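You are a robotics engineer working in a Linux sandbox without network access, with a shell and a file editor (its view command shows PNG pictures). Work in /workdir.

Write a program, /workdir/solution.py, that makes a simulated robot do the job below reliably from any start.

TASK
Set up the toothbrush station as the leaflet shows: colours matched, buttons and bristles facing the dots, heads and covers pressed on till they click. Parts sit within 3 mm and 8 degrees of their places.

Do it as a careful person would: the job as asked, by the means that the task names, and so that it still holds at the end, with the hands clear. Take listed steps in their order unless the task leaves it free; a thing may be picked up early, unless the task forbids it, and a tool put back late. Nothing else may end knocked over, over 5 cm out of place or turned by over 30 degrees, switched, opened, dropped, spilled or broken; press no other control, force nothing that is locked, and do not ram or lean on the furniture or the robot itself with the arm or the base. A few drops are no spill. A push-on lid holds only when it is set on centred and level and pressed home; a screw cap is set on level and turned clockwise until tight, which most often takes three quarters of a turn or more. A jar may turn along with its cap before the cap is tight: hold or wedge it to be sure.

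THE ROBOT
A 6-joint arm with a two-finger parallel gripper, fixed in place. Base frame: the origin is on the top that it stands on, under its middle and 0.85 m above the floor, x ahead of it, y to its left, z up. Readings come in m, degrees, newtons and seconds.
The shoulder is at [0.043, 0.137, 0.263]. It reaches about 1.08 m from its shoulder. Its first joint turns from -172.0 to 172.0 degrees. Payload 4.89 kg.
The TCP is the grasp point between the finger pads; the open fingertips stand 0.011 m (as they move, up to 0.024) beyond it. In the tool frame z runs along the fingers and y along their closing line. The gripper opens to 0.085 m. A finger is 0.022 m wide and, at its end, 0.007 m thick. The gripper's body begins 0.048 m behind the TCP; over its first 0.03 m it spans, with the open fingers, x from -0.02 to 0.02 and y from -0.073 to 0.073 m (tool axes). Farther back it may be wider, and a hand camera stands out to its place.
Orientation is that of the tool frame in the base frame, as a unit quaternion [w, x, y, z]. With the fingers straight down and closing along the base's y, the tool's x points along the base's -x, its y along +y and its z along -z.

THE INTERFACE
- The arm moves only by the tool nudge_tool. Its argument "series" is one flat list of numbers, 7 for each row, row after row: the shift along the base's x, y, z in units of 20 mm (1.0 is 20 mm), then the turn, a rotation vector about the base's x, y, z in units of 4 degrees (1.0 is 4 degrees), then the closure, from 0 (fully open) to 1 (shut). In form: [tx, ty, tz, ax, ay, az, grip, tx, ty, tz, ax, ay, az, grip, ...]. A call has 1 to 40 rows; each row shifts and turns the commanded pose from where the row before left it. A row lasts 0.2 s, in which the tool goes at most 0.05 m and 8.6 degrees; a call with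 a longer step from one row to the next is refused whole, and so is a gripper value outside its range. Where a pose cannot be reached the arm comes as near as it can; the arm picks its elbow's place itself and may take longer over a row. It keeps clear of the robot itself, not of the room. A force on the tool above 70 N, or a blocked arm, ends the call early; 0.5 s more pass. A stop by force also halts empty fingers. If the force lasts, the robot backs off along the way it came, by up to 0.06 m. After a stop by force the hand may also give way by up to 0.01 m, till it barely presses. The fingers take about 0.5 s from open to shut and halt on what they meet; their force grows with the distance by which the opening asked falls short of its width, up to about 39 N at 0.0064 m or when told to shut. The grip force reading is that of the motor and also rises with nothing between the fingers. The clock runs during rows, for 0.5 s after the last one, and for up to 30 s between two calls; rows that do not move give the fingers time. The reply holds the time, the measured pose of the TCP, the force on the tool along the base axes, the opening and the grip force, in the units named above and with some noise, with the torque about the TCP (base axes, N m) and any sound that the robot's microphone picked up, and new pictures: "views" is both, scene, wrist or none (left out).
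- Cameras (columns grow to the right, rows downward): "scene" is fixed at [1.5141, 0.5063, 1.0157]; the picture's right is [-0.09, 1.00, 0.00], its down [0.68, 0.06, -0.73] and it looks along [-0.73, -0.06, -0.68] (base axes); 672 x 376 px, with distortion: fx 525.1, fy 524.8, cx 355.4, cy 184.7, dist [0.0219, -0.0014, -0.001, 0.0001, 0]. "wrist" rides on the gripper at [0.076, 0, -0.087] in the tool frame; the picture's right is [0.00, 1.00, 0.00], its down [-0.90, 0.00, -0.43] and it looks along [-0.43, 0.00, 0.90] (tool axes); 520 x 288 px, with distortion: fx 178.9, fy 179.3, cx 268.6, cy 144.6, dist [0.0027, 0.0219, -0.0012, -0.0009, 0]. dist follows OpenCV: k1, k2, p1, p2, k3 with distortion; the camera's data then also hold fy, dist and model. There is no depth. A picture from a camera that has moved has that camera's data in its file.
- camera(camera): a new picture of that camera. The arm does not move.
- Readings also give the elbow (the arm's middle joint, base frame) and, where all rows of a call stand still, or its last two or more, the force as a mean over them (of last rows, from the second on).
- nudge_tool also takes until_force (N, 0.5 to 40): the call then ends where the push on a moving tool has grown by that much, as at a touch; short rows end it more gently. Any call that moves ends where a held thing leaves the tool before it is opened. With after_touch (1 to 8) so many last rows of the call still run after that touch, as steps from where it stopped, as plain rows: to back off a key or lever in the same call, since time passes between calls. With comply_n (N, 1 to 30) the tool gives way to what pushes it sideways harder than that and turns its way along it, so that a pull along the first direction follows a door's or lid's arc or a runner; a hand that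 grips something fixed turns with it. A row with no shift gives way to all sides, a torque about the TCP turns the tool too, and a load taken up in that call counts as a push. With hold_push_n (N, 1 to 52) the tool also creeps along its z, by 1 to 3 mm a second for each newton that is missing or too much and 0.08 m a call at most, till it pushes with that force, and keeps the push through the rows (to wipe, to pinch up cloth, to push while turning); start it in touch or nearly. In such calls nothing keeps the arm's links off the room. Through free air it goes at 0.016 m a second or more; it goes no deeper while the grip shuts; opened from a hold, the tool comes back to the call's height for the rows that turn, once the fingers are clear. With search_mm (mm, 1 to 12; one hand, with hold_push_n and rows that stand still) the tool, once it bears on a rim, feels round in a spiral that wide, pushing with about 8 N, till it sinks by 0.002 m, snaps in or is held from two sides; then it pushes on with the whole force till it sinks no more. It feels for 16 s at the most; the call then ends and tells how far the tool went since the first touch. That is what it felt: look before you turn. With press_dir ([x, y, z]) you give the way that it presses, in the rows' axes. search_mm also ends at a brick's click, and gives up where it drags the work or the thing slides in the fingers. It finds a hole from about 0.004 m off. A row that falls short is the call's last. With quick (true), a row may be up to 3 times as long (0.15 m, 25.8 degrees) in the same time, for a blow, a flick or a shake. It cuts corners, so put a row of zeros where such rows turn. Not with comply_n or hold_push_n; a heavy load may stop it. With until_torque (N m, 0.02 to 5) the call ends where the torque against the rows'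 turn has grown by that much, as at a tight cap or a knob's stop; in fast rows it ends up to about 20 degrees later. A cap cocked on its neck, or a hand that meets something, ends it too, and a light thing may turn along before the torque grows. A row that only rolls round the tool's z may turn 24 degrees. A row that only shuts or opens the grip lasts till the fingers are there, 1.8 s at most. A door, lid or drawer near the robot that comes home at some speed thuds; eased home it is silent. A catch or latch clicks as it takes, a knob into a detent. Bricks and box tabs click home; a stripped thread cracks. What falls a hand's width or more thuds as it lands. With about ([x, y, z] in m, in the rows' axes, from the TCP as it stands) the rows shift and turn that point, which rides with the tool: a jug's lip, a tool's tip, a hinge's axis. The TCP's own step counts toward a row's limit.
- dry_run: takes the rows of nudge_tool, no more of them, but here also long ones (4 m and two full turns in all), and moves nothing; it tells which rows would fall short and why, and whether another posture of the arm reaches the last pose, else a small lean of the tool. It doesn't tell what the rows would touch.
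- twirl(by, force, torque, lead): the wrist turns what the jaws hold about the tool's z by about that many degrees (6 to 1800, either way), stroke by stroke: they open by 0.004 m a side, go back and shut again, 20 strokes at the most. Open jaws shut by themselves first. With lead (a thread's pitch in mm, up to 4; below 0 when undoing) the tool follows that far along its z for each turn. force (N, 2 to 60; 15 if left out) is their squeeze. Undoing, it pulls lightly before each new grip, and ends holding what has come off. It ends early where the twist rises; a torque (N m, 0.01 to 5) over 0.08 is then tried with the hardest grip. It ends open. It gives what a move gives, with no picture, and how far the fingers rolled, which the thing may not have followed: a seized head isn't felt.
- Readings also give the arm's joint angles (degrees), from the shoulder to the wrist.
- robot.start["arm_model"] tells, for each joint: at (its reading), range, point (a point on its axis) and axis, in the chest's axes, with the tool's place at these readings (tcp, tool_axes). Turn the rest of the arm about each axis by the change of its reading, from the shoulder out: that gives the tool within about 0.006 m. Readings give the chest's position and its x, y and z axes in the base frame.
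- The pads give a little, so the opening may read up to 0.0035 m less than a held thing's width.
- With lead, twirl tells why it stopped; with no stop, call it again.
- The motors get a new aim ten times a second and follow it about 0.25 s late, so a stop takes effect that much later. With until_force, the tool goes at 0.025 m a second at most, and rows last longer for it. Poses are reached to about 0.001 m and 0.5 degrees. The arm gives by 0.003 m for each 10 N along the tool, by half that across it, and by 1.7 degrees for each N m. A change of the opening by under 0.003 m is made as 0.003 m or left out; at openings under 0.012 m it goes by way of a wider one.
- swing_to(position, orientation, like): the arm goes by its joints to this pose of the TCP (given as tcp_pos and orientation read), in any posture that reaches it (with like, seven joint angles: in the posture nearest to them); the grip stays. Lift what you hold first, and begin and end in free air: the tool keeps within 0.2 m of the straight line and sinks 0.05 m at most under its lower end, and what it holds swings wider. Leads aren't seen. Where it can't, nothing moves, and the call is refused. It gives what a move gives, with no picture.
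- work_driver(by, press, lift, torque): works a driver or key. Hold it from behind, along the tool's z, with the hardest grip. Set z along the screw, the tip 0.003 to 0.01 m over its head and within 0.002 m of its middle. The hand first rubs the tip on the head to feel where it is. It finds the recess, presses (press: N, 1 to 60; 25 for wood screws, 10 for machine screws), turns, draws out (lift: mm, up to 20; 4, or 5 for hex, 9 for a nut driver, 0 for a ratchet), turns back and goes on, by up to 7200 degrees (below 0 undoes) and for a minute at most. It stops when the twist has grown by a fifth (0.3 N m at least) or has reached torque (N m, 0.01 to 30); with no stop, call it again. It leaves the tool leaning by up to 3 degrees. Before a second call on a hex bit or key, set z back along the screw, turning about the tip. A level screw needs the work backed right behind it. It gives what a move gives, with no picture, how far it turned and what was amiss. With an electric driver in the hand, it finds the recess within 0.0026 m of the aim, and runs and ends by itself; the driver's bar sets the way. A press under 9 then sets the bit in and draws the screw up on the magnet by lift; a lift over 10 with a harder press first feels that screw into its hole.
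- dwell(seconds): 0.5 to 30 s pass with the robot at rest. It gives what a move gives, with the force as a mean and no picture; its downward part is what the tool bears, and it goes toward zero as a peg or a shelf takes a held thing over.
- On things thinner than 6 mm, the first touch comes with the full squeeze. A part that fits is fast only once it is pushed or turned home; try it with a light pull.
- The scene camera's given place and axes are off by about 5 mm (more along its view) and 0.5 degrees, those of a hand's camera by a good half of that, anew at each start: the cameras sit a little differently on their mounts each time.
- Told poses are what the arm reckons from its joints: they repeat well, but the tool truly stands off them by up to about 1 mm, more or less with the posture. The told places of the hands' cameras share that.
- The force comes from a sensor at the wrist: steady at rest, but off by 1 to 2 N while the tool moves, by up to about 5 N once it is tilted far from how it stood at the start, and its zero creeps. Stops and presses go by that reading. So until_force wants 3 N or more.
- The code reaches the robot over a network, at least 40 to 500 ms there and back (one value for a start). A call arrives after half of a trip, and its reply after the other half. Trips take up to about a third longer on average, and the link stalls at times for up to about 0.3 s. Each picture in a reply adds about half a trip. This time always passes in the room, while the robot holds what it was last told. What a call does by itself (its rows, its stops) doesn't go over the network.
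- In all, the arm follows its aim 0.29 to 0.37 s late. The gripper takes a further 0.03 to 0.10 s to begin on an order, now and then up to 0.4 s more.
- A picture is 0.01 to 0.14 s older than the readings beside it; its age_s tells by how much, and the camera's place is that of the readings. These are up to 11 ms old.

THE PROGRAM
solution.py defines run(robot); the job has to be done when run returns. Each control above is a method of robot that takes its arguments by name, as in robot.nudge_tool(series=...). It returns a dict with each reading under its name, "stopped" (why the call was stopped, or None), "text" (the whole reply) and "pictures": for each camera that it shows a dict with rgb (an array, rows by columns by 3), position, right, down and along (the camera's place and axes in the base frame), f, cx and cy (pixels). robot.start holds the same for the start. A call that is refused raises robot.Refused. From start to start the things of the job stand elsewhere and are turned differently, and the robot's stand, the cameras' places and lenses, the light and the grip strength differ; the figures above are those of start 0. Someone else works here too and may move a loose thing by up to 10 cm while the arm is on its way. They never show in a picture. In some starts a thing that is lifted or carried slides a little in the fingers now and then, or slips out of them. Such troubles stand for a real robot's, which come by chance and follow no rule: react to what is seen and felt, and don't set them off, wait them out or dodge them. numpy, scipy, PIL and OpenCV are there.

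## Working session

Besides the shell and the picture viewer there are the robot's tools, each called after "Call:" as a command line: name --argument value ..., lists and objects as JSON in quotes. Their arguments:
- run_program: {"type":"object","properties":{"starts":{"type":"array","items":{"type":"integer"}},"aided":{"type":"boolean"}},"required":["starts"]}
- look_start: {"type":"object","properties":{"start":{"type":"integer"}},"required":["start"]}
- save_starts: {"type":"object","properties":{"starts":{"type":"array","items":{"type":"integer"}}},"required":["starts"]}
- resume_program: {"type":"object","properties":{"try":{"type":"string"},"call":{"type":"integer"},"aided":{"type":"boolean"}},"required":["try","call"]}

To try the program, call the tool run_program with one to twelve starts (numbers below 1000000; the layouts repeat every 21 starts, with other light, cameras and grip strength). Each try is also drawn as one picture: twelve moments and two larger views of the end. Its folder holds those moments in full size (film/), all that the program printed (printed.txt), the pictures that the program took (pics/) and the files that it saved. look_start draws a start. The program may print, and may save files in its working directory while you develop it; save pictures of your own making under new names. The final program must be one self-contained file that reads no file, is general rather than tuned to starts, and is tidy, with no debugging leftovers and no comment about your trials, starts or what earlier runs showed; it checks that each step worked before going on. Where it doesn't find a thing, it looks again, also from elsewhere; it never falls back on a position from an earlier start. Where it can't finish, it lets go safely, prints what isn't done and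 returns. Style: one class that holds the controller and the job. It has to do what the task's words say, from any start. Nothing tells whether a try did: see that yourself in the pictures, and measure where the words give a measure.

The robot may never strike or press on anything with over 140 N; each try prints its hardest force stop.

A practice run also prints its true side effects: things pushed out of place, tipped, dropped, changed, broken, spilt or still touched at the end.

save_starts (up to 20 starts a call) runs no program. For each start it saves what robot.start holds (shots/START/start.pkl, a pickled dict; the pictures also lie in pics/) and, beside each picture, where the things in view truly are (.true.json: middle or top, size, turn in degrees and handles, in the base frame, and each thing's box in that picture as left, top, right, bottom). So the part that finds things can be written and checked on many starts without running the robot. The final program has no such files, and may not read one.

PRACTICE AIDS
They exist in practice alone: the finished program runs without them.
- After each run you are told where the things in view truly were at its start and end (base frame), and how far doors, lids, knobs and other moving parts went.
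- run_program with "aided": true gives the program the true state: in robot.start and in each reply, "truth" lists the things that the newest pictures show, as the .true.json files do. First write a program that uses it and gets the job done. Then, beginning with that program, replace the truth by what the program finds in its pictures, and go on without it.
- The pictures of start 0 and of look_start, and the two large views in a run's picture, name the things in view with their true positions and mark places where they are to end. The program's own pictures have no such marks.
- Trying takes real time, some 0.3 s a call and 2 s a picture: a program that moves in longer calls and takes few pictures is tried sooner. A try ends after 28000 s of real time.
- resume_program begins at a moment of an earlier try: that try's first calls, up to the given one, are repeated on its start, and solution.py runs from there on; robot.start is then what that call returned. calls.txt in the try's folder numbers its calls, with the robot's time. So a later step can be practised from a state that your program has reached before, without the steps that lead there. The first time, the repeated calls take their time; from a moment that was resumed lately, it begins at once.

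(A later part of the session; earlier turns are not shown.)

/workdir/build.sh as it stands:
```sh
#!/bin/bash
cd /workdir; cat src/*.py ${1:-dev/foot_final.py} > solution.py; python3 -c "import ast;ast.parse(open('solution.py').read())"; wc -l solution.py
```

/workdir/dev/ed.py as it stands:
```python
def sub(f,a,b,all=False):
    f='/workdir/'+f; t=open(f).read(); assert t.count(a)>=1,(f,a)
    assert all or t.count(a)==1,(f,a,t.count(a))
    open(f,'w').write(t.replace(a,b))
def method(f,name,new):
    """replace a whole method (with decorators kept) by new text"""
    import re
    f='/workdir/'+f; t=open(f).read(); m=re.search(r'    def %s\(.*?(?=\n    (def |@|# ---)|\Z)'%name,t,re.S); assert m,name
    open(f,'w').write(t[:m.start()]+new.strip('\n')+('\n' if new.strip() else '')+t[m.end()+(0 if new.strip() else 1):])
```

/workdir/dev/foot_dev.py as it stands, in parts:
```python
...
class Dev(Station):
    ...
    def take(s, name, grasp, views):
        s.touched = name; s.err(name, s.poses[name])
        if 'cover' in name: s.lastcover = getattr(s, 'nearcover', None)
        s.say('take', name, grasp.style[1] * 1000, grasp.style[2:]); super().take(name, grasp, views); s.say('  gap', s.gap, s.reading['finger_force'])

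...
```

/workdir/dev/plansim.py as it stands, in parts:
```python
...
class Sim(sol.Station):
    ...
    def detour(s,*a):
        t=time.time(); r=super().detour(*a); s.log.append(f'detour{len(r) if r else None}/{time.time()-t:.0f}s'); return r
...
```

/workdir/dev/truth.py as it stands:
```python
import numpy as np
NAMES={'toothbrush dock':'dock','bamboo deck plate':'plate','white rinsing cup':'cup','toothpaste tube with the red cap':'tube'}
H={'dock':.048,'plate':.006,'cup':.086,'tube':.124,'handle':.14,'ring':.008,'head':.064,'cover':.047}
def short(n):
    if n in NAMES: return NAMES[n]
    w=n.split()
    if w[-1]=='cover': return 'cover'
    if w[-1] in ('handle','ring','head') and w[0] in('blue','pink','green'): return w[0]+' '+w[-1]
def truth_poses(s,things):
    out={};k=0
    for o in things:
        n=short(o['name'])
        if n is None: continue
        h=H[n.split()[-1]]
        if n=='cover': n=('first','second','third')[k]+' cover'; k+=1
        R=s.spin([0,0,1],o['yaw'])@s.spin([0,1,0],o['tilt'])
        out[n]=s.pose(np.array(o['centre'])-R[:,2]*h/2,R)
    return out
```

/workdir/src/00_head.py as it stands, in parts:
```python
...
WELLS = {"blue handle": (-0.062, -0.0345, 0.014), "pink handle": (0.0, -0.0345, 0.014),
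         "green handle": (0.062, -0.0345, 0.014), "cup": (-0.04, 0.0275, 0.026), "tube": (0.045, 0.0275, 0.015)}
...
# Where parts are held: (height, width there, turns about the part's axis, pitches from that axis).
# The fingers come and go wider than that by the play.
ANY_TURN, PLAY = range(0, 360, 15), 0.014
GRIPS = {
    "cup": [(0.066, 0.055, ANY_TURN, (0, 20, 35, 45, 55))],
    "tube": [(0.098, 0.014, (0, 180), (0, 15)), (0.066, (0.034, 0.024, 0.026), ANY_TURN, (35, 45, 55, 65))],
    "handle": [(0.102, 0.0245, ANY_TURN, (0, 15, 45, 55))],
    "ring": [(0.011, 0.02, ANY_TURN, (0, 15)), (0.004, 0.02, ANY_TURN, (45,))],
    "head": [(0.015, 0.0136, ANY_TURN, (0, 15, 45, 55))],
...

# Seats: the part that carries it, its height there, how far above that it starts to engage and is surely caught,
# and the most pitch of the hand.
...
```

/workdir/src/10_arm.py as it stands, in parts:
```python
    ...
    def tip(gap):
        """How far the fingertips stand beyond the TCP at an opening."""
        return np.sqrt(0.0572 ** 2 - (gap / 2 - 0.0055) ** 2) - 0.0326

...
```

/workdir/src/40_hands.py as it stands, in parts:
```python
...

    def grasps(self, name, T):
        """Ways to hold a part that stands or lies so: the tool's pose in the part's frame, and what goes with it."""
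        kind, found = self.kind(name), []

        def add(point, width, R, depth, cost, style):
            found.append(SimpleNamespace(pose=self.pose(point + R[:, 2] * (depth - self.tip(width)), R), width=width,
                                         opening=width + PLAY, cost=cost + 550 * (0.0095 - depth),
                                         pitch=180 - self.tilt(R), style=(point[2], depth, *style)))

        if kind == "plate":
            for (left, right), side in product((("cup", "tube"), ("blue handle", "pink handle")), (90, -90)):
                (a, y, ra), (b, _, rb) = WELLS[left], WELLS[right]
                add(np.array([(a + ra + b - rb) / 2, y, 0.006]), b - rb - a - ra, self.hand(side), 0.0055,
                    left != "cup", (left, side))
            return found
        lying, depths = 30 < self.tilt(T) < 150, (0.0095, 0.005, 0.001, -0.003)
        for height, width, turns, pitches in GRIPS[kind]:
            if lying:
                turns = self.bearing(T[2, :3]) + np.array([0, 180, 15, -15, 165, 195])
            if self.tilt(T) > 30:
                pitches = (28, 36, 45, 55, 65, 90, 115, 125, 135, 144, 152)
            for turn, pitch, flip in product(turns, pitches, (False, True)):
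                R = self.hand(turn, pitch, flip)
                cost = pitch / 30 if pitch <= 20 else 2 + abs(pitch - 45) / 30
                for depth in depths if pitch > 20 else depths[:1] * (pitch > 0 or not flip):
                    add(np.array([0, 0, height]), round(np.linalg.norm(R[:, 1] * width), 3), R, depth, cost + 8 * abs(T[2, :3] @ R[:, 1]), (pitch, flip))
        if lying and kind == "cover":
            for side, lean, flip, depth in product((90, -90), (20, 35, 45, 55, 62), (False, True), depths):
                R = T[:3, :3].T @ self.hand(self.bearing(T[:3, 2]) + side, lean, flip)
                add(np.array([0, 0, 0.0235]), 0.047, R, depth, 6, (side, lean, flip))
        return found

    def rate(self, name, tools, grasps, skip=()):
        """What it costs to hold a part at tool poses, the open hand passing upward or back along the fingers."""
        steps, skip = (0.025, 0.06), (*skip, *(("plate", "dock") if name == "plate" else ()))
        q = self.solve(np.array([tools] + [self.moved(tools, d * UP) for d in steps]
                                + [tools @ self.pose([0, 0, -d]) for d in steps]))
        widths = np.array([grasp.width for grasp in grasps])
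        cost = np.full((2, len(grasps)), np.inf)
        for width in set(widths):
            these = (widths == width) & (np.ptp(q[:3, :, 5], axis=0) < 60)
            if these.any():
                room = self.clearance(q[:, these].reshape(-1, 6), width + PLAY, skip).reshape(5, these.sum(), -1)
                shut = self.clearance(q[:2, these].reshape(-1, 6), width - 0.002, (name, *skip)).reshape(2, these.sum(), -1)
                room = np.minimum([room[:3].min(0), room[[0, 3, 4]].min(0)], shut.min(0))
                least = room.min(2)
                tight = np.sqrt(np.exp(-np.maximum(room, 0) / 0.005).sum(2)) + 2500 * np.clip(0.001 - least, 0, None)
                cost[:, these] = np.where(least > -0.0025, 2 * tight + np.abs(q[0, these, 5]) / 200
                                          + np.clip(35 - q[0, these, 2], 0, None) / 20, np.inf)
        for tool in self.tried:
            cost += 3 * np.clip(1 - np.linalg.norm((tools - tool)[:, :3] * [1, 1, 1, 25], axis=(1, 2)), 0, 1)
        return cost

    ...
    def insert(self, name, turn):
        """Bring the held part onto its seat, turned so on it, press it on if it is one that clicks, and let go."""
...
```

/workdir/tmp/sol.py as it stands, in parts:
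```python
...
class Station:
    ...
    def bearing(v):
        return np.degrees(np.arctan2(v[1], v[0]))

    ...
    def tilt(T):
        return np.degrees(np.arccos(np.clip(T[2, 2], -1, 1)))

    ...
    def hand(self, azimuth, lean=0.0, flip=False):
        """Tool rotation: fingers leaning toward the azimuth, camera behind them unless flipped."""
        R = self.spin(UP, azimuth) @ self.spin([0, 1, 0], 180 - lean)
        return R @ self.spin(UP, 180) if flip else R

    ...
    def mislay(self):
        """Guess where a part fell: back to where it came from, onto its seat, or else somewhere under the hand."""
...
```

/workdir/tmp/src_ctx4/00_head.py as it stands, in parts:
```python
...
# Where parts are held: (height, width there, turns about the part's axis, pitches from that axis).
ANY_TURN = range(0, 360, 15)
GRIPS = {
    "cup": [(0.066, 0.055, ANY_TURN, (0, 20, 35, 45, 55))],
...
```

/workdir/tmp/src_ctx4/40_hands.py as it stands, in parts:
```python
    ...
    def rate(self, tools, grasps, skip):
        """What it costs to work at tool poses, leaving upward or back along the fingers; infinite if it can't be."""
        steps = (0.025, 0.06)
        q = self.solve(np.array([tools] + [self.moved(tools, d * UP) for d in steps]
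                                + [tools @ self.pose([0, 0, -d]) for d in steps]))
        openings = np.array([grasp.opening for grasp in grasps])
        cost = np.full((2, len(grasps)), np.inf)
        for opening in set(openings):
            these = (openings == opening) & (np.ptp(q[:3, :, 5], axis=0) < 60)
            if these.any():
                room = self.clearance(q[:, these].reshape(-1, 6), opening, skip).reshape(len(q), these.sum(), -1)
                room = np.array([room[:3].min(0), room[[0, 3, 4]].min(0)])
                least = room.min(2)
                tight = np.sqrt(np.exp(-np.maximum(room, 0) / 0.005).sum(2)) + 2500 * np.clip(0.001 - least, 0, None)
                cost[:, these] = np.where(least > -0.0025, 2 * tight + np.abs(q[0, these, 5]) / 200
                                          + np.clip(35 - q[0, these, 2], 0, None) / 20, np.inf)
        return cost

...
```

```bash
cd /workdir && python - <<'E'
import sys; sys.path.insert(0,'dev')
from ed import *
method('src/40_hands.py','grasps','''
    def grasps(self, name, T):
        """Ways to hold a part that stands or lies so: the tool's pose in the part's frame, and what goes with it."""
        kind, found = self.kind(name), []
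        plays = PLAYS if self.tilt(T) > 30 or self.round else PLAYS[:1]

        def add(point, width, R, depth, cost, style):
            found.extend(SimpleNamespace(
                pose=self.pose(point + R[:, 2] * (depth - self.tip(width)), R), width=width, opening=width + play,
                cost=cost + 550 * (0.0095 - depth) + 400 * (PLAYS[0] - play), pitch=180 - self.tilt(R),
                style=(point[2], depth, play, *style)) for play in plays if T[2, :3] @ R[:, 2] < -0.25)

        if kind == "plate":
            for (left, right), side in product((("cup", "tube"), ("blue handle", "pink handle")), (90, -90)):
                (a, y, ra), (b, _, rb) = WELLS[left], WELLS[right]
                add(np.array([(a + ra + b - rb) / 2, y, 0.006]), b - rb - a - ra, self.hand(side), 0.0055,
                    left != "cup", (left, side))
            return found
        lying, depths = 30 < self.tilt(T) < 150, (0.0095, 0.005, 0.001, -0.003)
        spare = [(height, width, (), ()) for height, width in SPARE_GRIPS[kind]] * lying
        for height, width, turns, pitches in GRIPS[kind] + spare:
            extra = 0 if turns else 3
            if lying:
                turns = self.bearing(T[2, :3]) + np.add.outer([0, 180], [0, 15, -15, 30, -30]).ravel()
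            if self.tilt(T) > 30:
                pitches = (28, 36, 45, 55, 65, 90, 115, 125, 135, 144, 152)
            for turn, pitch, flip in product(turns, pitches, (False, True)):
                R = self.hand(turn, pitch, flip)
                cost = extra + 8 * abs(T[2, :3] @ R[:, 1]) + (pitch / 30 if pitch <= 20 else 2 + abs(pitch - 45) / 30)
                for depth in depths[:3 if pitch == 90 else 4] if pitch > 20 else depths[:1] * (pitch > 0 or not flip):
                    add(np.array([0, 0, height]), round(np.linalg.norm(R[:, 1] * width), 3), R, depth, cost, (pitch, flip))
        if lying and kind == "cover":
            for side, lean, flip, depth in product((90, -90), (0, 20, 35, 45, 55, 62), (False, True), depths):
                R = T[:3, :3].T @ self.hand(self.bearing(T[:3, 2]) + side, lean, flip)
                add(np.array([0, 0, 0.0235]), 0.047, R, depth, 6, (side, lean, flip))
        return found
''')
sub('src/40_hands.py','''        widths = np.array([grasp.width for grasp in grasps])
''','''        gaps = [(grasp.width, grasp.opening) for grasp in grasps]
''')
sub('src/40_hands.py','''        for width in set(widths):
            these = (widths == width) & (np.ptp''','''        for width, opening in set(gaps):
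            these = (np.array(gaps) == (width, opening)).all(1) & (np.ptp''')
sub('src/40_hands.py','width + PLAY, skip','opening, skip')
sub('src/00_head.py','''# The fingers come and go wider than that by the play.
ANY_TURN, PLAY = range(0, 360, 15), 0.014
''','''ANY_TURN = range(0, 360, 15)
''')
sub('src/00_head.py','''# Seats: the part''','''# Other places (height, width) at which a lying part may be held, and how much wider the fingers open to get round a part.
SPARE_GRIPS = {"cup": [(0.018, 0.051), (0.043, 0.053)], "tube": [(0.014, 0.028), (0.04, 0.029)], "ring": [],
               "handle": [(height, 0.026) for height in (0.015, 0.037, 0.06, 0.082)],
               "head": [(0.007, 0.0136), (0.03, 0.01), (0.043, 0.007)], "cover": [(0.014, 0.026)]}
PLAYS = (0.014, 0.007)

# Seats: the part''')
sub('dev/foot_dev.py','grasp.style[2:])','round(grasp.style[0], 3), grasp.style[2:])')
E
export OMP_NUM_THREADS=1; (timeout 570 python dev/plansim.py "range(0,21,2)" .15 1 > tmp/ps0.txt 2>&1 &) ; sleep 1; timeout 570 python dev/plansim.py "range(1,21,2)" .15 1 > tmp/ps1.txt 2>&1; sleep 20; cat > dev/psf.sh <<'E'
cat tmp/ps0.txt tmp/ps1.txt | sed -e 's/ [bpg]\(ha\|ri\|he\):\(0\|15\)\/10//g; s/ [fst]co:\(0\|15\)\/10//g; s/ov4 ppl:0\/6//; s/ detour[0-9]\/[01]s//g; s/ !views2 tube//; s/ !NaNq//g' | sed -E 's/( !the hand can.t get at the [a-z ]*[a-z])\1+/\1/'
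E
bash dev/psf.sh
```

```text
Traceback (most recent call last):
  File "/workdir/dev/plansim.py", line 69, in <module>
    with contextlib.redirect_stdout(io.StringIO()): s.run()
                                                    ~~~~~^^
  File "/workdir/tmp/sol.py", line 1463, in run
    self.persist(self.install, name)
    ~~~~~~~~~~~~^^^^^^^^^^^^^^^^^^^^
  File "/workdir/tmp/sol.py", line 1479, in persist
    if step(*part):
       ~~~~^^^^^^^
  File "/workdir/tmp/sol.py", line 1502, in install
    options = self.plan_fitting(name, kind in ROUND)
  File "/workdir/tmp/sol.py", line 1046, in plan_fitting
    return self.plan(name, self.poses[name], lambda grasp: seats if grasp.pitch < SEATS[kind][4] + 1 else [], any_turn)
           ~~~~~~~~~^^^^^^^^^^^^^^^^^^^^^^^^^^^^^^^^^^^^^^^^^^^^^^^^^^^^^^^^^^^^^^^^^^^^^^^^^^^^^^^^^^^^^^^^^^^^^^^^^^^
  File "/workdir/tmp/sol.py", line 1023, in plan
    grasps = [grasp for grasp in self.grasps(name, T) if len(ends(grasp))]
                                 ~~~~~~~~~~~^^^^^^^^^
  File "/workdir/tmp/sol.py", line 977, in grasps
    spare = [(height, width, (), ()) for height, width in SPARE_GRIPS[kind]] * lying
            ~~~~~~~~~~~~~~~~~~~~~~~~~~~~~~~~~~~~~~~~~~~~~~~~~~~~~~~~~~~~~~~~~^~~~~~~
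TypeError: can't multiply sequence by non-int of type 'numpy.bool'
Traceback (most recent call last):
  File "/workdir/dev/plansim.py", line 69, in <module>
    with contextlib.redirect_stdout(io.StringIO()): s.run()
                                                    ~~~~~^^
  File "/workdir/tmp/sol.py", line 1463, in run
    self.persist(self.install, name)
    ~~~~~~~~~~~~^^^^^^^^^^^^^^^^^^^^
  File "/workdir/tmp/sol.py", line 1479, in persist
    if step(*part):
       ~~~~^^^^^^^
  File "/workdir/tmp/sol.py", line 1502, in install
    options = self.plan_fitting(name, kind in ROUND)
  File "/workdir/tmp/sol.py", line 1046, in plan_fitting
    return self.plan(name, self.poses[name], lambda grasp: seats if grasp.pitch < SEATS[kind][4] + 1 else [], any_turn)
           ~~~~~~~~~^^^^^^^^^^^^^^^^^^^^^^^^^^^^^^^^^^^^^^^^^^^^^^^^^^^^^^^^^^^^^^^^^^^^^^^^^^^^^^^^^^^^^^^^^^^^^^^^^^^
  File "/workdir/tmp/sol.py", line 1023, in plan
    grasps = [grasp for grasp in self.grasps(name, T) if len(ends(grasp))]
                                 ~~~~~~~~~~~^^^^^^^^^
  File "/workdir/tmp/sol.py", line 977, in grasps
    spare = [(height, width, (), ()) for height, width in SPARE_GRIPS[kind]] * lying
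            ~~~~~~~~~~~~~~~~~~~~~~~~~~~~~~~~~~~~~~~~~~~~~~~~~~~~~~~~~~~~~~~~~^~~~~~~
TypeError: can't multiply sequence by non-int of type 'numpy.bool'
```

```bash
cd /workdir && python - <<'E'
import sys; sys.path.insert(0,'dev')
from ed import *
sub('src/40_hands.py','for height, width in SPARE_GRIPS[kind]] * lying','for height, width in SPARE_GRIPS[kind] if lying]')
E
export OMP_NUM_THREADS=1; (timeout 550 python dev/plansim.py "range(0,21,2)" .15 1 > tmp/ps0.txt 2>&1 &) ; sleep 1; timeout 550 python dev/plansim.py "range(1,21,2)" .15 1 > tmp/ps1.txt 2>&1; sleep 20; bash dev/psf.sh
```

```text
0 OK 133s  ccu:45/10 DROP ccuL:115/5 DROP ccuL:55/5 DROP ccuL:115/10 DROP ccuL:65/5 ccu:0/10 ttu:45/10 DROP bheL:90/1 bheL:65/-3 DROP gheL:36/-3 DROP gheL:55/1 DROP gheL:115/-3 gheL:65/1 DROP fcoL:90/5 fcoL:65/-3 DROP tcoL:55/1
2 OK 98s  ccu:45/10 ttu:45/10 fcoL:45/-3 scoL:55/-3 DROP bhaL:65/-3 DROP phaL:55/-3 DROP phaL:55/10 DROP ghaL:115/-3 ghaL:65/-3 DROP DROP pheL:45/-3 DROP pheL:55/1 DROP pheL:65/-3 DROP fcoL:65/-3
4 FAIL 16s  ccu:45/10 DROP ccuL:45/10 DROP !the hand can't get at the cup
6 FAIL 16s  ccu:45/10 DROP !the hand can't get at the cup
8 FAIL 16s  ccu:45/10 DROP ccuL:55/10 ttu:45/10 scoL:65/-3 DROP !the hand can't get at the second cover
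10 OK 29s  ccu:45/10 ttu:35/10 scoL:55/1 DROP scoL:55/-3 DROP scoL:55/-3 tcoL:55/1 DROP
12 OK 92s  ccu:45/10 DROP ccuL:90/10 DROP ccuL:115/10 ccuL:65/5 ccu:0/10 ttu:35/10 DROP ttuL:90/1 DROP ttuL:115/5 ttuL:65/5 ttu:0/10 DROP ttuL:36/10 scoL:90/-3 DROP scoL:55/-3 DROP DROP bheL:65/-3 DROP bheL:65/-3 DROP bheL:65/1 DROP gheL:45/-3 DROP gheL:65/-3
14 OK 38s  ccu:45/10 ttu:45/10 fcoL:90/5 fcoL:55/5 DROP fcoL:55/5 DROP bhaL:65/1 bhaL:55/-3 DROP
16 OK 13s  ccu:45/10 ttu:45/10 DROP DROP DROP
18 FAIL 67s  ccu:45/10 ttu:45/10 DROP ttuL:115/-3 DROP ttuL:55/10 tcoL:28/5 DROP !the hand can't get at the blue handle
20 OK 13s  ccu:45/10 ttu:45/10 DROP ghaL:55/1 DROP DROP DROP
1 OK 25s  ccu:20/10 ttu:55/10 DROP DROP DROP tcoL:90/1 tcoL:65/-3
3 FAIL 61s  ccu:20/10 ttu:0/10 DROP !the hand can't get at the tube
5 OK 30s  ccu:45/10 DROP ccuL:125/5 ccuL:55/10 ttu:35/5 scoL:65/-3 tcoL:65/1
7 OK 56s  ccu:45/10 ttu:35/10 DROP ttuL:45/-3 DROP ttuL:65/10 scoL:55/1 DROP ghaL:65/-3 DROP ghaL:45/1 DROP pheL:55/1 DROP tcoL:45/5
9 OK 68s  ccu:45/10 ttu:45/10 DROP DROP DROP DROP gheL:65/1 DROP gheL:65/-3 DROP fcoL:90/5 fcoL:55/-3 DROP fcoL:55/-3 DROP fcoL:55/-3
11 FAIL 23s  ccu:55/10 ttu:45/10 DROP !the hand can't get at the tube
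13 OK 118s  ccu:45/10 DROP ccuL:115/5 ccuL:45/10 ttu:45/10 fcoL:45/1 DROP fcoL:115/5 DROP fcoL:45/5 scoL:65/-3 tcoL:65/10 DROP tcoL:65/-3 DROP phaL:55/-3 DROP DROP DROP bheL:55/1 DROP pheL:65/1 DROP fcoL:65/-3 DROP fcoL:55/5 DROP scoL:65/-3 DROP tcoL:55/1 DROP tcoL:90/-3 tcoL:65/-3
15 OK 76s  ccu:45/10 ttu:45/10 DROP ttuL:125/5 DROP ttuL:55/1 DROP ttuL:115/5 ttuL:65/10 ttu:0/10 scoL:36/5 DROP scoL:55/-3 DROP scoL:55/10 DROP phaL:65/-3 DROP gheL:36/-3 DROP fcoL:45/5
17 OK 53s  ccu:45/10 ttu:35/10 scoL:115/5 scoL:65/-3 DROP phaL:55/-3 DROP phaL:55/-3 DROP ghaL:55/-3 DROP bheL:65/-3 DROP bheL:45/-3
19 FAIL 32s  ccu:45/10 DROP ccuL:125/10 DROP ccuL:115/10 ccuL:55/10 ttu:45/10 DROP !the hand can't get at the tube
```

```bash
cd /workdir
rm -f tmp/resume.txt; ./build.sh dev/foot_dev.py
```

```text
1699 solution.py
```

Call:
run_program --starts '[5,25,28,12,14,9,11,15,17,18,19,20]' --aided true

```text
start 5: the program ran to its end; ended at 1259 s after 571 calls; force stops 0; side effects: none; picture: runs/019_start5/film.png
truly, at the start (base frame, m): toothbrush dock middle [0.457, -0.538, 0.024], turned -55.0 degrees; bamboo deck plate middle [0.623, -0.703, 0.021], turned -45.0 degrees; blue toothbrush handle middle [0.317, -0.285, 0.076], turned -42.0 degrees; blue name ring middle [0.29, -0.421, 0.01], turned -42.0 degrees; pink toothbrush handle middle [0.37, -0.331, 0.076], turned -42.0 degrees; pink name ring middle [0.185, -0.328, 0.01], turned -42.0 degrees; green toothbrush handle middle [0.265, -0.238, 0.076], turned -42.0 degrees; green name ring middle [0.238, -0.375, 0.01], turned -42.0 degrees; white rinsing cup middle [0.786, -0.748, 0.049], turned -45.0 degrees; toothpaste tube with the red cap middle [0.718, -0.821, 0.068], turned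 -45.0 degrees; blue brush head middle [0.225, -0.283, 0.038], turned -42.0 degrees; clear head cover middle [0.649, -0.574, 0.03], turned -45.0 degrees; pink brush head middle [0.277, -0.33, 0.038], turned -42.0 degrees; clear head cover middle [0.744, -0.694, 0.019], turned -122.0 degrees; green brush head middle [0.33, -0.376, 0.038], turned -42.0 degrees; clear head cover middle [0.708, -0.624, 0.019], turned 126.0 degrees
truly, at the end (base frame, m): toothbrush dock middle [0.457, -0.538, 0.024], turned -55.0 degrees; bamboo deck plate middle [0.457, -0.538, 0.037], turned -55.0 degrees; blue toothbrush handle middle [0.393, -0.508, 0.084], turned -57.0 degrees; blue name ring middle [0.393, -0.508, 0.13], turned -25.0 degrees; pink toothbrush handle middle [0.429, -0.559, 0.084], turned -53.0 degrees; pink name ring middle [0.429, -0.559, 0.13], turned -25.0 degrees; green toothbrush handle middle [0.465, -0.609, 0.084], turned -55.0 degrees; green name ring middle [0.465, -0.609, 0.13], turned -25.0 degrees; white rinsing cup middle [0.455, -0.49, 0.057], turned -19.0 degrees; toothpaste tube with the red cap middle [0.504, -0.559, 0.076], turned -54.0 degrees; blue brush head middle [0.393, -0.508, 0.166], turned -55.0 degrees; clear head cover middle [0.393, -0.508, 0.182], turned -54.0 degrees; pink brush head middle [0.428, -0.559, 0.166], turned -51.0 degrees; clear head cover middle [0.465, -0.609, 0.182], turned -150.0 degrees; green brush head middle [0.465, -0.609, 0.166], turned -55.0 degrees; clear head cover middle [0.429, -0.559, 0.182], turned 13.0 degrees
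Setback: the second cover is no longer where it was
Setback: the green handle did not come up
The toothbrush station is set up.
ppla 0.0/0 | ccup 1.7 | ttub 1.3/1 | bhan 1.0/-2 | phan 1.2/2 | ghan 0.8/0 | brin 1.0 | prin 1.2 | grin 0.8 | bhea 1.0/0 | phea 1.4/4 | ghea 0.8/0 | fcov 1.0 | scov 1.2 | tcov 0.8
notes ['moved cover1', 'the second cover is no longer where it was', 'the green handle did not come up'] cpu 84

start 25: the program ran to its end; ended at 1329 s after 587 calls; force stops 0; side effects: none; picture: runs/019_start25/film.png
truly, at the start (base frame, m): toothbrush dock middle [0.489, -0.492, 0.024], turned -38.0 degrees; bamboo deck plate middle [0.659, -0.668, 0.021], turned -45.0 degrees; blue toothbrush handle middle [0.323, -0.219, 0.076], turned -41.0 degrees; blue name ring middle [0.296, -0.355, 0.01], turned -41.0 degrees; pink toothbrush handle middle [0.375, -0.265, 0.076], turned -41.0 degrees; pink name ring middle [0.191, -0.263, 0.01], turned -41.0 degrees; green toothbrush handle middle [0.27, -0.173, 0.076], turned -41.0 degrees; green name ring middle [0.243, -0.309, 0.01], turned -41.0 degrees; white rinsing cup middle [0.822, -0.713, 0.049], turned -45.0 degrees; toothpaste tube with the red cap middle [0.753, -0.785, 0.068], turned -45.0 degrees; blue brush head middle [0.23, -0.218, 0.038], turned -41.0 degrees; clear head cover middle [0.685, -0.539, 0.03], turned -45.0 degrees; pink brush head middle [0.283, -0.264, 0.038], turned -41.0 degrees; clear head cover middle [0.707, -0.576, 0.019], turned 103.0 degrees; green brush head middle [0.335, -0.311, 0.038], turned -41.0 degrees; clear head cover middle [0.755, -0.609, 0.03], turned -45.0 degrees
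truly, at the end (base frame, m): toothbrush dock middle [0.486, -0.491, 0.024], turned -38.0 degrees; bamboo deck plate middle [0.486, -0.491, 0.037], turned -38.0 degrees; blue toothbrush handle middle [0.416, -0.481, 0.084], turned -38.0 degrees; blue name ring middle [0.416, -0.481, 0.13], turned -34.0 degrees; pink toothbrush handle middle [0.465, -0.519, 0.084], turned -38.0 degrees; pink name ring middle [0.465, -0.519, 0.13], turned -15.0 degrees; green toothbrush handle middle [0.514, -0.557, 0.084], turned -37.0 degrees; green name ring middle [0.513, -0.557, 0.13], turned -20.0 degrees; white rinsing cup middle [0.473, -0.445, 0.057], turned -22.0 degrees; toothpaste tube with the red cap middle [0.539, -0.499, 0.076], turned -50.0 degrees; blue brush head middle [0.416, -0.481, 0.166], turned -37.0 degrees; clear head cover middle [0.627, -0.515, 0.024], turned 34.0 degrees; pink brush head middle [0.465, -0.519, 0.166], turned -36.0 degrees; clear head cover middle [0.606, -0.44, 0.024], turned -129.0 degrees; green brush head middle [0.514, -0.558, 0.166], turned -36.0 degrees; clear head cover middle [0.416, -0.481, 0.182], turned -50.0 degrees
Setback: the hand met something on its way to the second cover
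Setback: the hand met something on its way to the second cover
Setback: the hand met something on its way to the second cover
Setback: the hand met something on its way to the second cover
Setback: the hand met something on its way to the second cover
Setback: the hand met something on its way to the second cover
Setback: the hand met something on its way to the second cover
Setback: the hand met something on its way to the second cover
Stopped: too many tries at the second cover
Not done: second cover, third cover
ppla 0.0/0 | ccup 1.6 | ttub 2.1/-12!! | bhan 1.0/0 | phan 0.8/0 | ghan 0.7/1 | brin 1.0 | prin 0.8 | grin 0.9 | bhea 1.0/1 | phea 0.8/2 | ghea 1.7/2 | fcov 1.0 | scov 61.3!! | tcov 123.3!!
notes ['moved cover1', 'the hand met something on its way to the second cover', 'the hand met something on its way to the second cover', 'the hand met something on its way to the second cover', 'the hand met something on its way to the second cover', 'the hand met something on its way to the second cover', 'the hand met something on its way to the second cover', 'the hand met something on its way to the second cover', 'the hand met something on its way to the second cover'] cpu 118

start 28: the program ran to its end; ended at 1773 s after 776 calls; force stops 0; side effects: none; picture: runs/019_start28/film.png
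truly, at the start (base frame, m): toothbrush dock middle [0.444, -0.438, 0.024], turned 133.0 degrees; bamboo deck plate middle [0.634, -0.647, 0.021], turned -45.0 degrees; blue toothbrush handle middle [0.319, -0.218, 0.076], turned -42.0 degrees; blue name ring middle [0.289, -0.354, 0.01], turned -42.0 degrees; pink toothbrush handle middle [0.37, -0.265, 0.076], turned -42.0 degrees; pink name ring middle [0.186, -0.26, 0.01], turned -42.0 degrees; green toothbrush handle middle [0.267, -0.171, 0.076], turned -42.0 degrees; green name ring middle [0.238, -0.307, 0.01], turned -42.0 degrees; white rinsing cup middle [0.797, -0.691, 0.049], turned -45.0 degrees; toothpaste tube with the red cap middle [0.728, -0.764, 0.068], turned -45.0 degrees; blue brush head middle [0.226, -0.216, 0.038], turned -42.0 degrees; clear head cover middle [0.659, -0.518, 0.03], turned -45.0 degrees; pink brush head middle [0.278, -0.263, 0.038], turned -42.0 degrees; clear head cover middle [0.751, -0.634, 0.019], turned -127.0 degrees; green brush head middle [0.33, -0.31, 0.038], turned -42.0 degrees; clear head cover middle [0.73, -0.588, 0.03], turned -45.0 degrees
truly, at the end (base frame, m): toothbrush dock middle [0.444, -0.438, 0.024], turned 133.0 degrees; bamboo deck plate middle [0.445, -0.438, 0.037], turned 133.0 degrees; blue toothbrush handle middle [0.512, -0.461, 0.084], turned 135.0 degrees; blue name ring middle [0.512, -0.461, 0.13], turned -23.0 degrees; pink toothbrush handle middle [0.47, -0.415, 0.084], turned 134.0 degrees; pink name ring middle [0.47, -0.414, 0.13], turned -43.0 degrees; green toothbrush handle middle [0.428, -0.37, 0.084], turned 132.0 degrees; green name ring middle [0.428, -0.37, 0.13], turned -18.0 degrees; white rinsing cup middle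 [0.453, -0.487, 0.057], turned -35.0 degrees; toothpaste tube with the red cap middle [0.394, -0.425, 0.076], turned 133.0 degrees; blue brush head middle [0.513, -0.46, 0.166], turned 133.0 degrees; clear head cover middle [0.47, -0.415, 0.182], turned -51.0 degrees; pink brush head middle [0.471, -0.414, 0.166], turned 127.0 degrees; clear head cover middle [0.428, -0.37, 0.182], turned -138.0 degrees; green brush head middle [0.428, -0.37, 0.166], turned 133.0 degrees; clear head cover middle [0.512, -0.461, 0.182], turned -60.0 degrees
Setback: the pink handle slipped out
Setback: the blue head is no longer where it was
Setback: the hand met something on its way to the pink head
Setback: the pink head is no longer where it was
Setback: the hand met something on its way to the green head
The toothbrush station is set up.
ppla 1.0/0 | ccup 2.1 | ttub 1.4/0 | bhan 1.3/2 | phan 0.9/1 | ghan 1.4/-1 | brin 1.3 | prin 0.9 | grin 1.4 | bhea 1.5/0 | phea 1.8/-6 | ghea 1.4/0 | fcov 1.3 | scov 0.9 | tcov 1.4
notes ['moved cover1', 'the pink handle slipped out', 'moved pink head', 'moved green head', 'the blue head is no longer where it was', 'moved pink head', 'moved green head', 'moved pink head', 'moved green head', 'moved pink head', 'moved green head', 'moved green head', 'the hand met something on its way to the pink head', 'moved green head', 'moved green head', 'the pink head is no longer where it was', 'the hand met something on its way to the green head'] cpu 106

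start 12: the program ran to its end; ended at 1628 s after 784 calls; force stops 0; side effects: none; picture: runs/019_start12/film.png
truly, at the start (base frame, m): toothbrush dock middle [0.685, 0.003, 0.024], turned -109.0 degrees; bamboo deck plate middle [0.939, -0.027, 0.021], turned -1.0 degrees; blue toothbrush handle middle [0.408, 0.081, 0.076], turned 2.0 degrees; blue name ring middle [0.482, -0.036, 0.01], turned 2.0 degrees; pink toothbrush handle middle [0.478, 0.083, 0.076], turned 2.0 degrees; pink name ring middle [0.343, -0.042, 0.01], turned 2.0 degrees; green toothbrush handle middle [0.338, 0.078, 0.076], turned 2.0 degrees; green name ring middle [0.413, -0.039, 0.01], turned 2.0 degrees; white rinsing cup middle [1.087, 0.054, 0.049], turned -1.0 degrees; toothpaste tube with the red cap middle [1.089, -0.046, 0.068], turned -1.0 degrees; blue brush head middle [0.34, 0.018, 0.038], turned 2.0 degrees; clear head cover middle [0.868, 0.083, 0.03], turned -1.0 degrees; pink brush head middle [0.41, 0.02, 0.038], turned 2.0 degrees; clear head cover middle [1.102, 0.157, 0.013], turned 94.0 degrees; green brush head middle [0.48, 0.023, 0.038], turned 2.0 degrees; clear head cover middle [0.968, 0.082, 0.03], turned -1.0 degrees
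truly, at the end (base frame, m): toothbrush dock middle [0.634, -0.021, 0.024], turned -110.0 degrees; bamboo deck plate middle [0.635, -0.021, 0.037], turned -110.0 degrees; blue toothbrush handle middle [0.623, 0.049, 0.084], turned -109.0 degrees; blue name ring middle [0.623, 0.049, 0.13], turned 9.0 degrees; pink toothbrush handle middle [0.602, -0.01, 0.084], turned -109.0 degrees; pink name ring middle [0.601, -0.01, 0.13], turned 9.0 degrees; green toothbrush handle middle [0.581, -0.068, 0.084], turned -110.0 degrees; green name ring middle [0.581, -0.068, 0.13], turned 22.0 degrees; white rinsing cup middle [0.673, 0.007, 0.057], turned 9.0 degrees; toothpaste tube with the red cap middle [0.644, -0.073, 0.076], turned -108.0 degrees; blue brush head middle [0.623, 0.049, 0.166], turned -110.0 degrees; clear head cover middle [0.581, -0.068, 0.182], turned -20.0 degrees; pink brush head middle [0.601, -0.01, 0.166], turned -109.0 degrees; clear head cover middle [0.602, -0.01, 0.182], turned 103.0 degrees; green brush head middle [0.581, -0.068, 0.166], turned -117.0 degrees; clear head cover middle [0.623, 0.049, 0.182], turned -4.0 degrees
Setback: no clear way for the tube
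Setback: the hand met something on its way to the blue head
Setback: the blue head is no longer where it was
Setback: the hand met something on its way to the pink head
Setback: the green head is no longer where it was
Setback: the green head is no longer where it was
The toothbrush station is set up.
ppla 1.0/0 | ccup 0.6 | ttub 0.5/2 | bhan 0.2/1 | phan 0.9/1 | ghan 0.8/0 | brin 0.2 | prin 1.0 | grin 0.8 | bhea 0.2/0 | phea 1.0/1 | ghea 0.8/-7 | fcov 0.2 | scov 0.9 | tcov 0.8
notes ['moved dock', 'no clear way for the tube', 'moved pink head', 'moved green head', 'the hand met something on its way to the blue head', 'moved pink head', 'moved green head', 'moved pink head', 'moved green head', 'the blue head is no longer where it was', 'the hand met something on its way to the pink head', 'the green head is no longer where it was', 'the green head is no longer where it was'] cpu 93

start 14: the program ran to its end; ended at 1533 s after 618 calls; force stops 0; side effects: none; picture: runs/019_start14/film.png
truly, at the start (base frame, m): toothbrush dock middle [0.733, -0.057, 0.024], turned -103.0 degrees; bamboo deck plate middle [0.938, -0.057, 0.021], turned 0.0 degrees; blue toothbrush handle middle [0.408, 0.022, 0.076], turned 6.0 degrees; blue name ring middle [0.491, -0.09, 0.01], turned 6.0 degrees; pink toothbrush handle middle [0.477, 0.029, 0.076], turned 6.0 degrees; pink name ring middle [0.352, -0.106, 0.01], turned 6.0 degrees; green toothbrush handle middle [0.338, 0.014, 0.076], turned 6.0 degrees; green name ring middle [0.421, -0.098, 0.01], turned 6.0 degrees; white rinsing cup middle [1.085, 0.027, 0.049], turned 0.0 degrees; toothpaste tube with the red cap middle [1.088, -0.073, 0.068], turned 0.0 degrees; blue brush head middle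 [0.345, -0.046, 0.038], turned 6.0 degrees; clear head cover middle [0.995, 0.215, 0.013], turned -43.0 degrees; pink brush head middle [0.415, -0.038, 0.038], turned 6.0 degrees; clear head cover middle [0.915, 0.053, 0.03], turned 0.0 degrees; green brush head middle [0.484, -0.031, 0.038], turned 6.0 degrees; clear head cover middle [0.965, 0.053, 0.03], turned 0.0 degrees
truly, at the end (base frame, m): toothbrush dock middle [0.733, -0.057, 0.024], turned -103.0 degrees; bamboo deck plate middle [0.734, -0.057, 0.037], turned -103.0 degrees; blue toothbrush handle middle [0.713, 0.011, 0.084], turned -95.0 degrees; blue name ring middle [0.713, 0.011, 0.13], turned 6.0 degrees; pink toothbrush handle middle [0.7, -0.049, 0.084], turned -106.0 degrees; pink name ring middle [0.7, -0.049, 0.13], turned 8.0 degrees; green toothbrush handle middle [0.686, -0.11, 0.084], turned -100.0 degrees; green name ring middle [0.685, -0.11, 0.13], turned 5.0 degrees; white rinsing cup middle [0.77, -0.025, 0.057], turned 13.0 degrees; toothpaste tube with the red cap middle [0.75, -0.107, 0.076], turned -104.0 degrees; blue brush head middle [0.713, 0.011, 0.166], turned -95.0 degrees; clear head cover middle [0.686, -0.11, 0.182], turned -88.0 degrees; pink brush head middle [0.7, -0.049, 0.166], turned -107.0 degrees; clear head cover middle [0.7, -0.049, 0.182], turned -11.0 degrees; green brush head middle [0.685, -0.11, 0.166], turned -101.0 degrees; clear head cover middle [0.713, 0.011, 0.182], turned -5.0 degrees
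Setback: the hand met something on its way to the pink head
The toothbrush station is set up.
ppla 1.0/0 | ccup 1.4 | ttub 0.3/-1 | bhan 0.4/8!! | phan 0.7/-3 | ghan 0.7/3 | brin 0.4 | prin 0.7 | grin 0.6 | bhea 0.4/8!! | phea 0.7/-4 | ghea 0.6/2 | fcov 0.4 | scov 0.7 | tcov 0.7
notes ['the hand met something on its way to the pink head', 'moved green head'] cpu 94

start 9: the program ran to its end; ended at 1222 s after 536 calls; force stops 0; side effects: none; picture: runs/019_start9/film.png
truly, at the start (base frame, m): toothbrush dock middle [0.679, -0.046, 0.024], turned -11.0 degrees; bamboo deck plate middle [0.957, -0.07, 0.021], turned 0.0 degrees; blue toothbrush handle middle [0.421, 0.028, 0.076], turned -2.0 degrees; blue name ring middle [0.488, -0.094, 0.01], turned -2.0 degrees; pink toothbrush handle middle [0.491, 0.026, 0.076], turned -2.0 degrees; pink name ring middle [0.348, -0.09, 0.01], turned -2.0 degrees; green toothbrush handle middle [0.351, 0.03, 0.076], turned -2.0 degrees; green name ring middle [0.418, -0.092, 0.01], turned -2.0 degrees; white rinsing cup middle [1.108, 0.039, 0.049], turned -84.0 degrees; toothpaste tube with the red cap middle [1.107, -0.028, 0.068], turned -169.0 degrees; blue brush head middle [0.349, -0.03, 0.038], turned -2.0 degrees; clear head cover middle [0.884, 0.04, 0.03], turned 0.0 degrees; pink brush head middle [0.419, -0.032, 0.038], turned -2.0 degrees; clear head cover middle [0.934, 0.04, 0.03], turned 0.0 degrees; green brush head middle [0.489, -0.034, 0.038], turned -2.0 degrees; clear head cover middle [0.984, 0.04, 0.03], turned 0.0 degrees
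truly, at the end (base frame, m): toothbrush dock middle [0.679, -0.046, 0.024], turned -11.0 degrees; bamboo deck plate middle [0.679, -0.047, 0.037], turned -11.0 degrees; blue toothbrush handle middle [0.612, -0.069, 0.084], turned -13.0 degrees; blue name ring middle [0.612, -0.068, 0.13], turned 0.0 degrees; pink toothbrush handle middle [0.672, -0.081, 0.084], turned -11.0 degrees; pink name ring middle [0.672, -0.081, 0.13], turned 12.0 degrees; green toothbrush handle middle [0.733, -0.093, 0.084], turned -9.0 degrees; green name ring middle [0.733, -0.093, 0.13], turned 18.0 degrees; white rinsing cup middle [0.646, -0.012, 0.057], turned -33.0 degrees; toothpaste tube with the red cap middle [0.729, -0.029, 0.076], turned -11.0 degrees; blue brush head middle [0.612, -0.069, 0.166], turned -10.0 degrees; clear head cover middle [0.612, -0.069, 0.182], turned -3.0 degrees; pink brush head middle [0.672, -0.081, 0.166], turned -14.0 degrees; clear head cover middle [0.672, -0.081, 0.182], turned -7.0 degrees; green brush head middle [0.733, -0.093, 0.166], turned -8.0 degrees; clear head cover middle [0.733, -0.093, 0.182], turned -6.0 degrees
Setback: the hand met something on its way to the pink head
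Setback: the arm was stopped on its way: stopped in row 9: the held thing left the tool; the commanded pose is now the measured one
The toothbrush station is set up.
ppla 1.0/0 | ccup 1.2 | ttub 1.5/0 | bhan 1.1/-2 | phan 1.2/0 | ghan 1.3/2 | brin 0.4 | prin 1.2 | grin 1.3 | bhea 1.1/1 | phea 1.2/-3 | ghea 1.3/3 | fcov 1.1 | scov 1.2 | tcov 1.3
notes ['the hand met something on its way to the pink head', 'the arm was stopped on its way: stopped in row 9: the held thing left the tool; the comman'] cpu 69

start 11: the program ran to its end; ended at 1572 s after 689 calls; force stops 0; side effects: none; picture: runs/019_start11/film.png
truly, at the start (base frame, m): toothbrush dock middle [0.681, -0.022, 0.024], turned 20.0 degrees; bamboo deck plate middle [0.958, -0.069, 0.021], turned 4.0 degrees; blue toothbrush handle middle [0.407, 0.016, 0.076], turned -3.0 degrees; blue name ring middle [0.47, -0.108, 0.01], turned -3.0 degrees; pink toothbrush handle middle [0.477, 0.012, 0.076], turned -3.0 degrees; pink name ring middle [0.33, -0.1, 0.01], turned -3.0 degrees; green toothbrush handle middle [0.337, 0.02, 0.076], turned -3.0 degrees; green name ring middle [0.4, -0.104, 0.01], turned -3.0 degrees; white rinsing cup middle [1.113, 0.049, 0.049], turned -5.0 degrees; toothpaste tube with the red cap middle [1.108, -0.076, 0.068], turned 4.0 degrees; blue brush head middle [0.334, -0.04, 0.038], turned -3.0 degrees; clear head cover middle [1.02, 0.029, 0.019], turned -169.0 degrees; pink brush head middle [0.404, -0.044, 0.038], turned -3.0 degrees; clear head cover middle [0.888, 0.036, 0.018], turned 16.0 degrees; green brush head middle [0.473, -0.048, 0.038], turned -3.0 degrees; clear head cover middle [0.944, 0.041, 0.018], turned -88.0 degrees
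truly, at the end (base frame, m): toothbrush dock middle [0.681, -0.022, 0.024], turned 20.0 degrees; bamboo deck plate middle [0.681, -0.022, 0.037], turned 20.0 degrees; blue toothbrush handle middle [0.635, -0.076, 0.084], turned 22.0 degrees; blue name ring middle [0.635, -0.076, 0.13], turned 21.0 degrees; pink toothbrush handle middle [0.694, -0.055, 0.084], turned 20.0 degrees; pink name ring middle [0.694, -0.055, 0.13], turned -2.0 degrees; green toothbrush handle middle [0.752, -0.033, 0.084], turned 22.0 degrees; green name ring middle [0.752, -0.033, 0.13], turned 16.0 degrees; white rinsing cup middle [0.634, -0.01, 0.057], turned 22.0 degrees; toothpaste tube with the red cap middle [0.715, 0.019, 0.076], turned 21.0 degrees; blue brush head middle [0.635, -0.077, 0.166], turned 21.0 degrees; clear head cover middle [0.635, -0.076, 0.182], turned -93.0 degrees; pink brush head middle [0.694, -0.055, 0.166], turned 19.0 degrees; clear head cover middle [0.752, -0.033, 0.182], turned 22.0 degrees; green brush head middle [0.752, -0.034, 0.166], turned 28.0 degrees; clear head cover middle [0.694, -0.055, 0.182], turned -6.0 degrees
Setback: the hand met something on its way to the pink head
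Setback: the pink head is no longer where it was
Setback: the hand met something on its way to the green head
The toothbrush station is set up.
ppla 0.0/0 | ccup 0.2 | ttub 1.1/1 | bhan 0.6/2 | phan 1.3/0 | ghan 1.0/2 | brin 0.6 | prin 1.3 | grin 1.0 | bhea 1.5/1 | phea 1.3/-1 | ghea 1.2/8!! | fcov 0.6 | scov 1.3 | tcov 1.0
notes ['moved green head', 'the hand met something on its way to the pink head', 'moved green head', 'the pink head is no longer where it was', 'the hand met something on its way to the green head'] cpu 96

start 15: the program ran to its end; ended at 1830 s after 668 calls; force stops 2, the hardest at 93 N; side effects: wax pot was pushed out of place; picture: runs/019_start15/film.png
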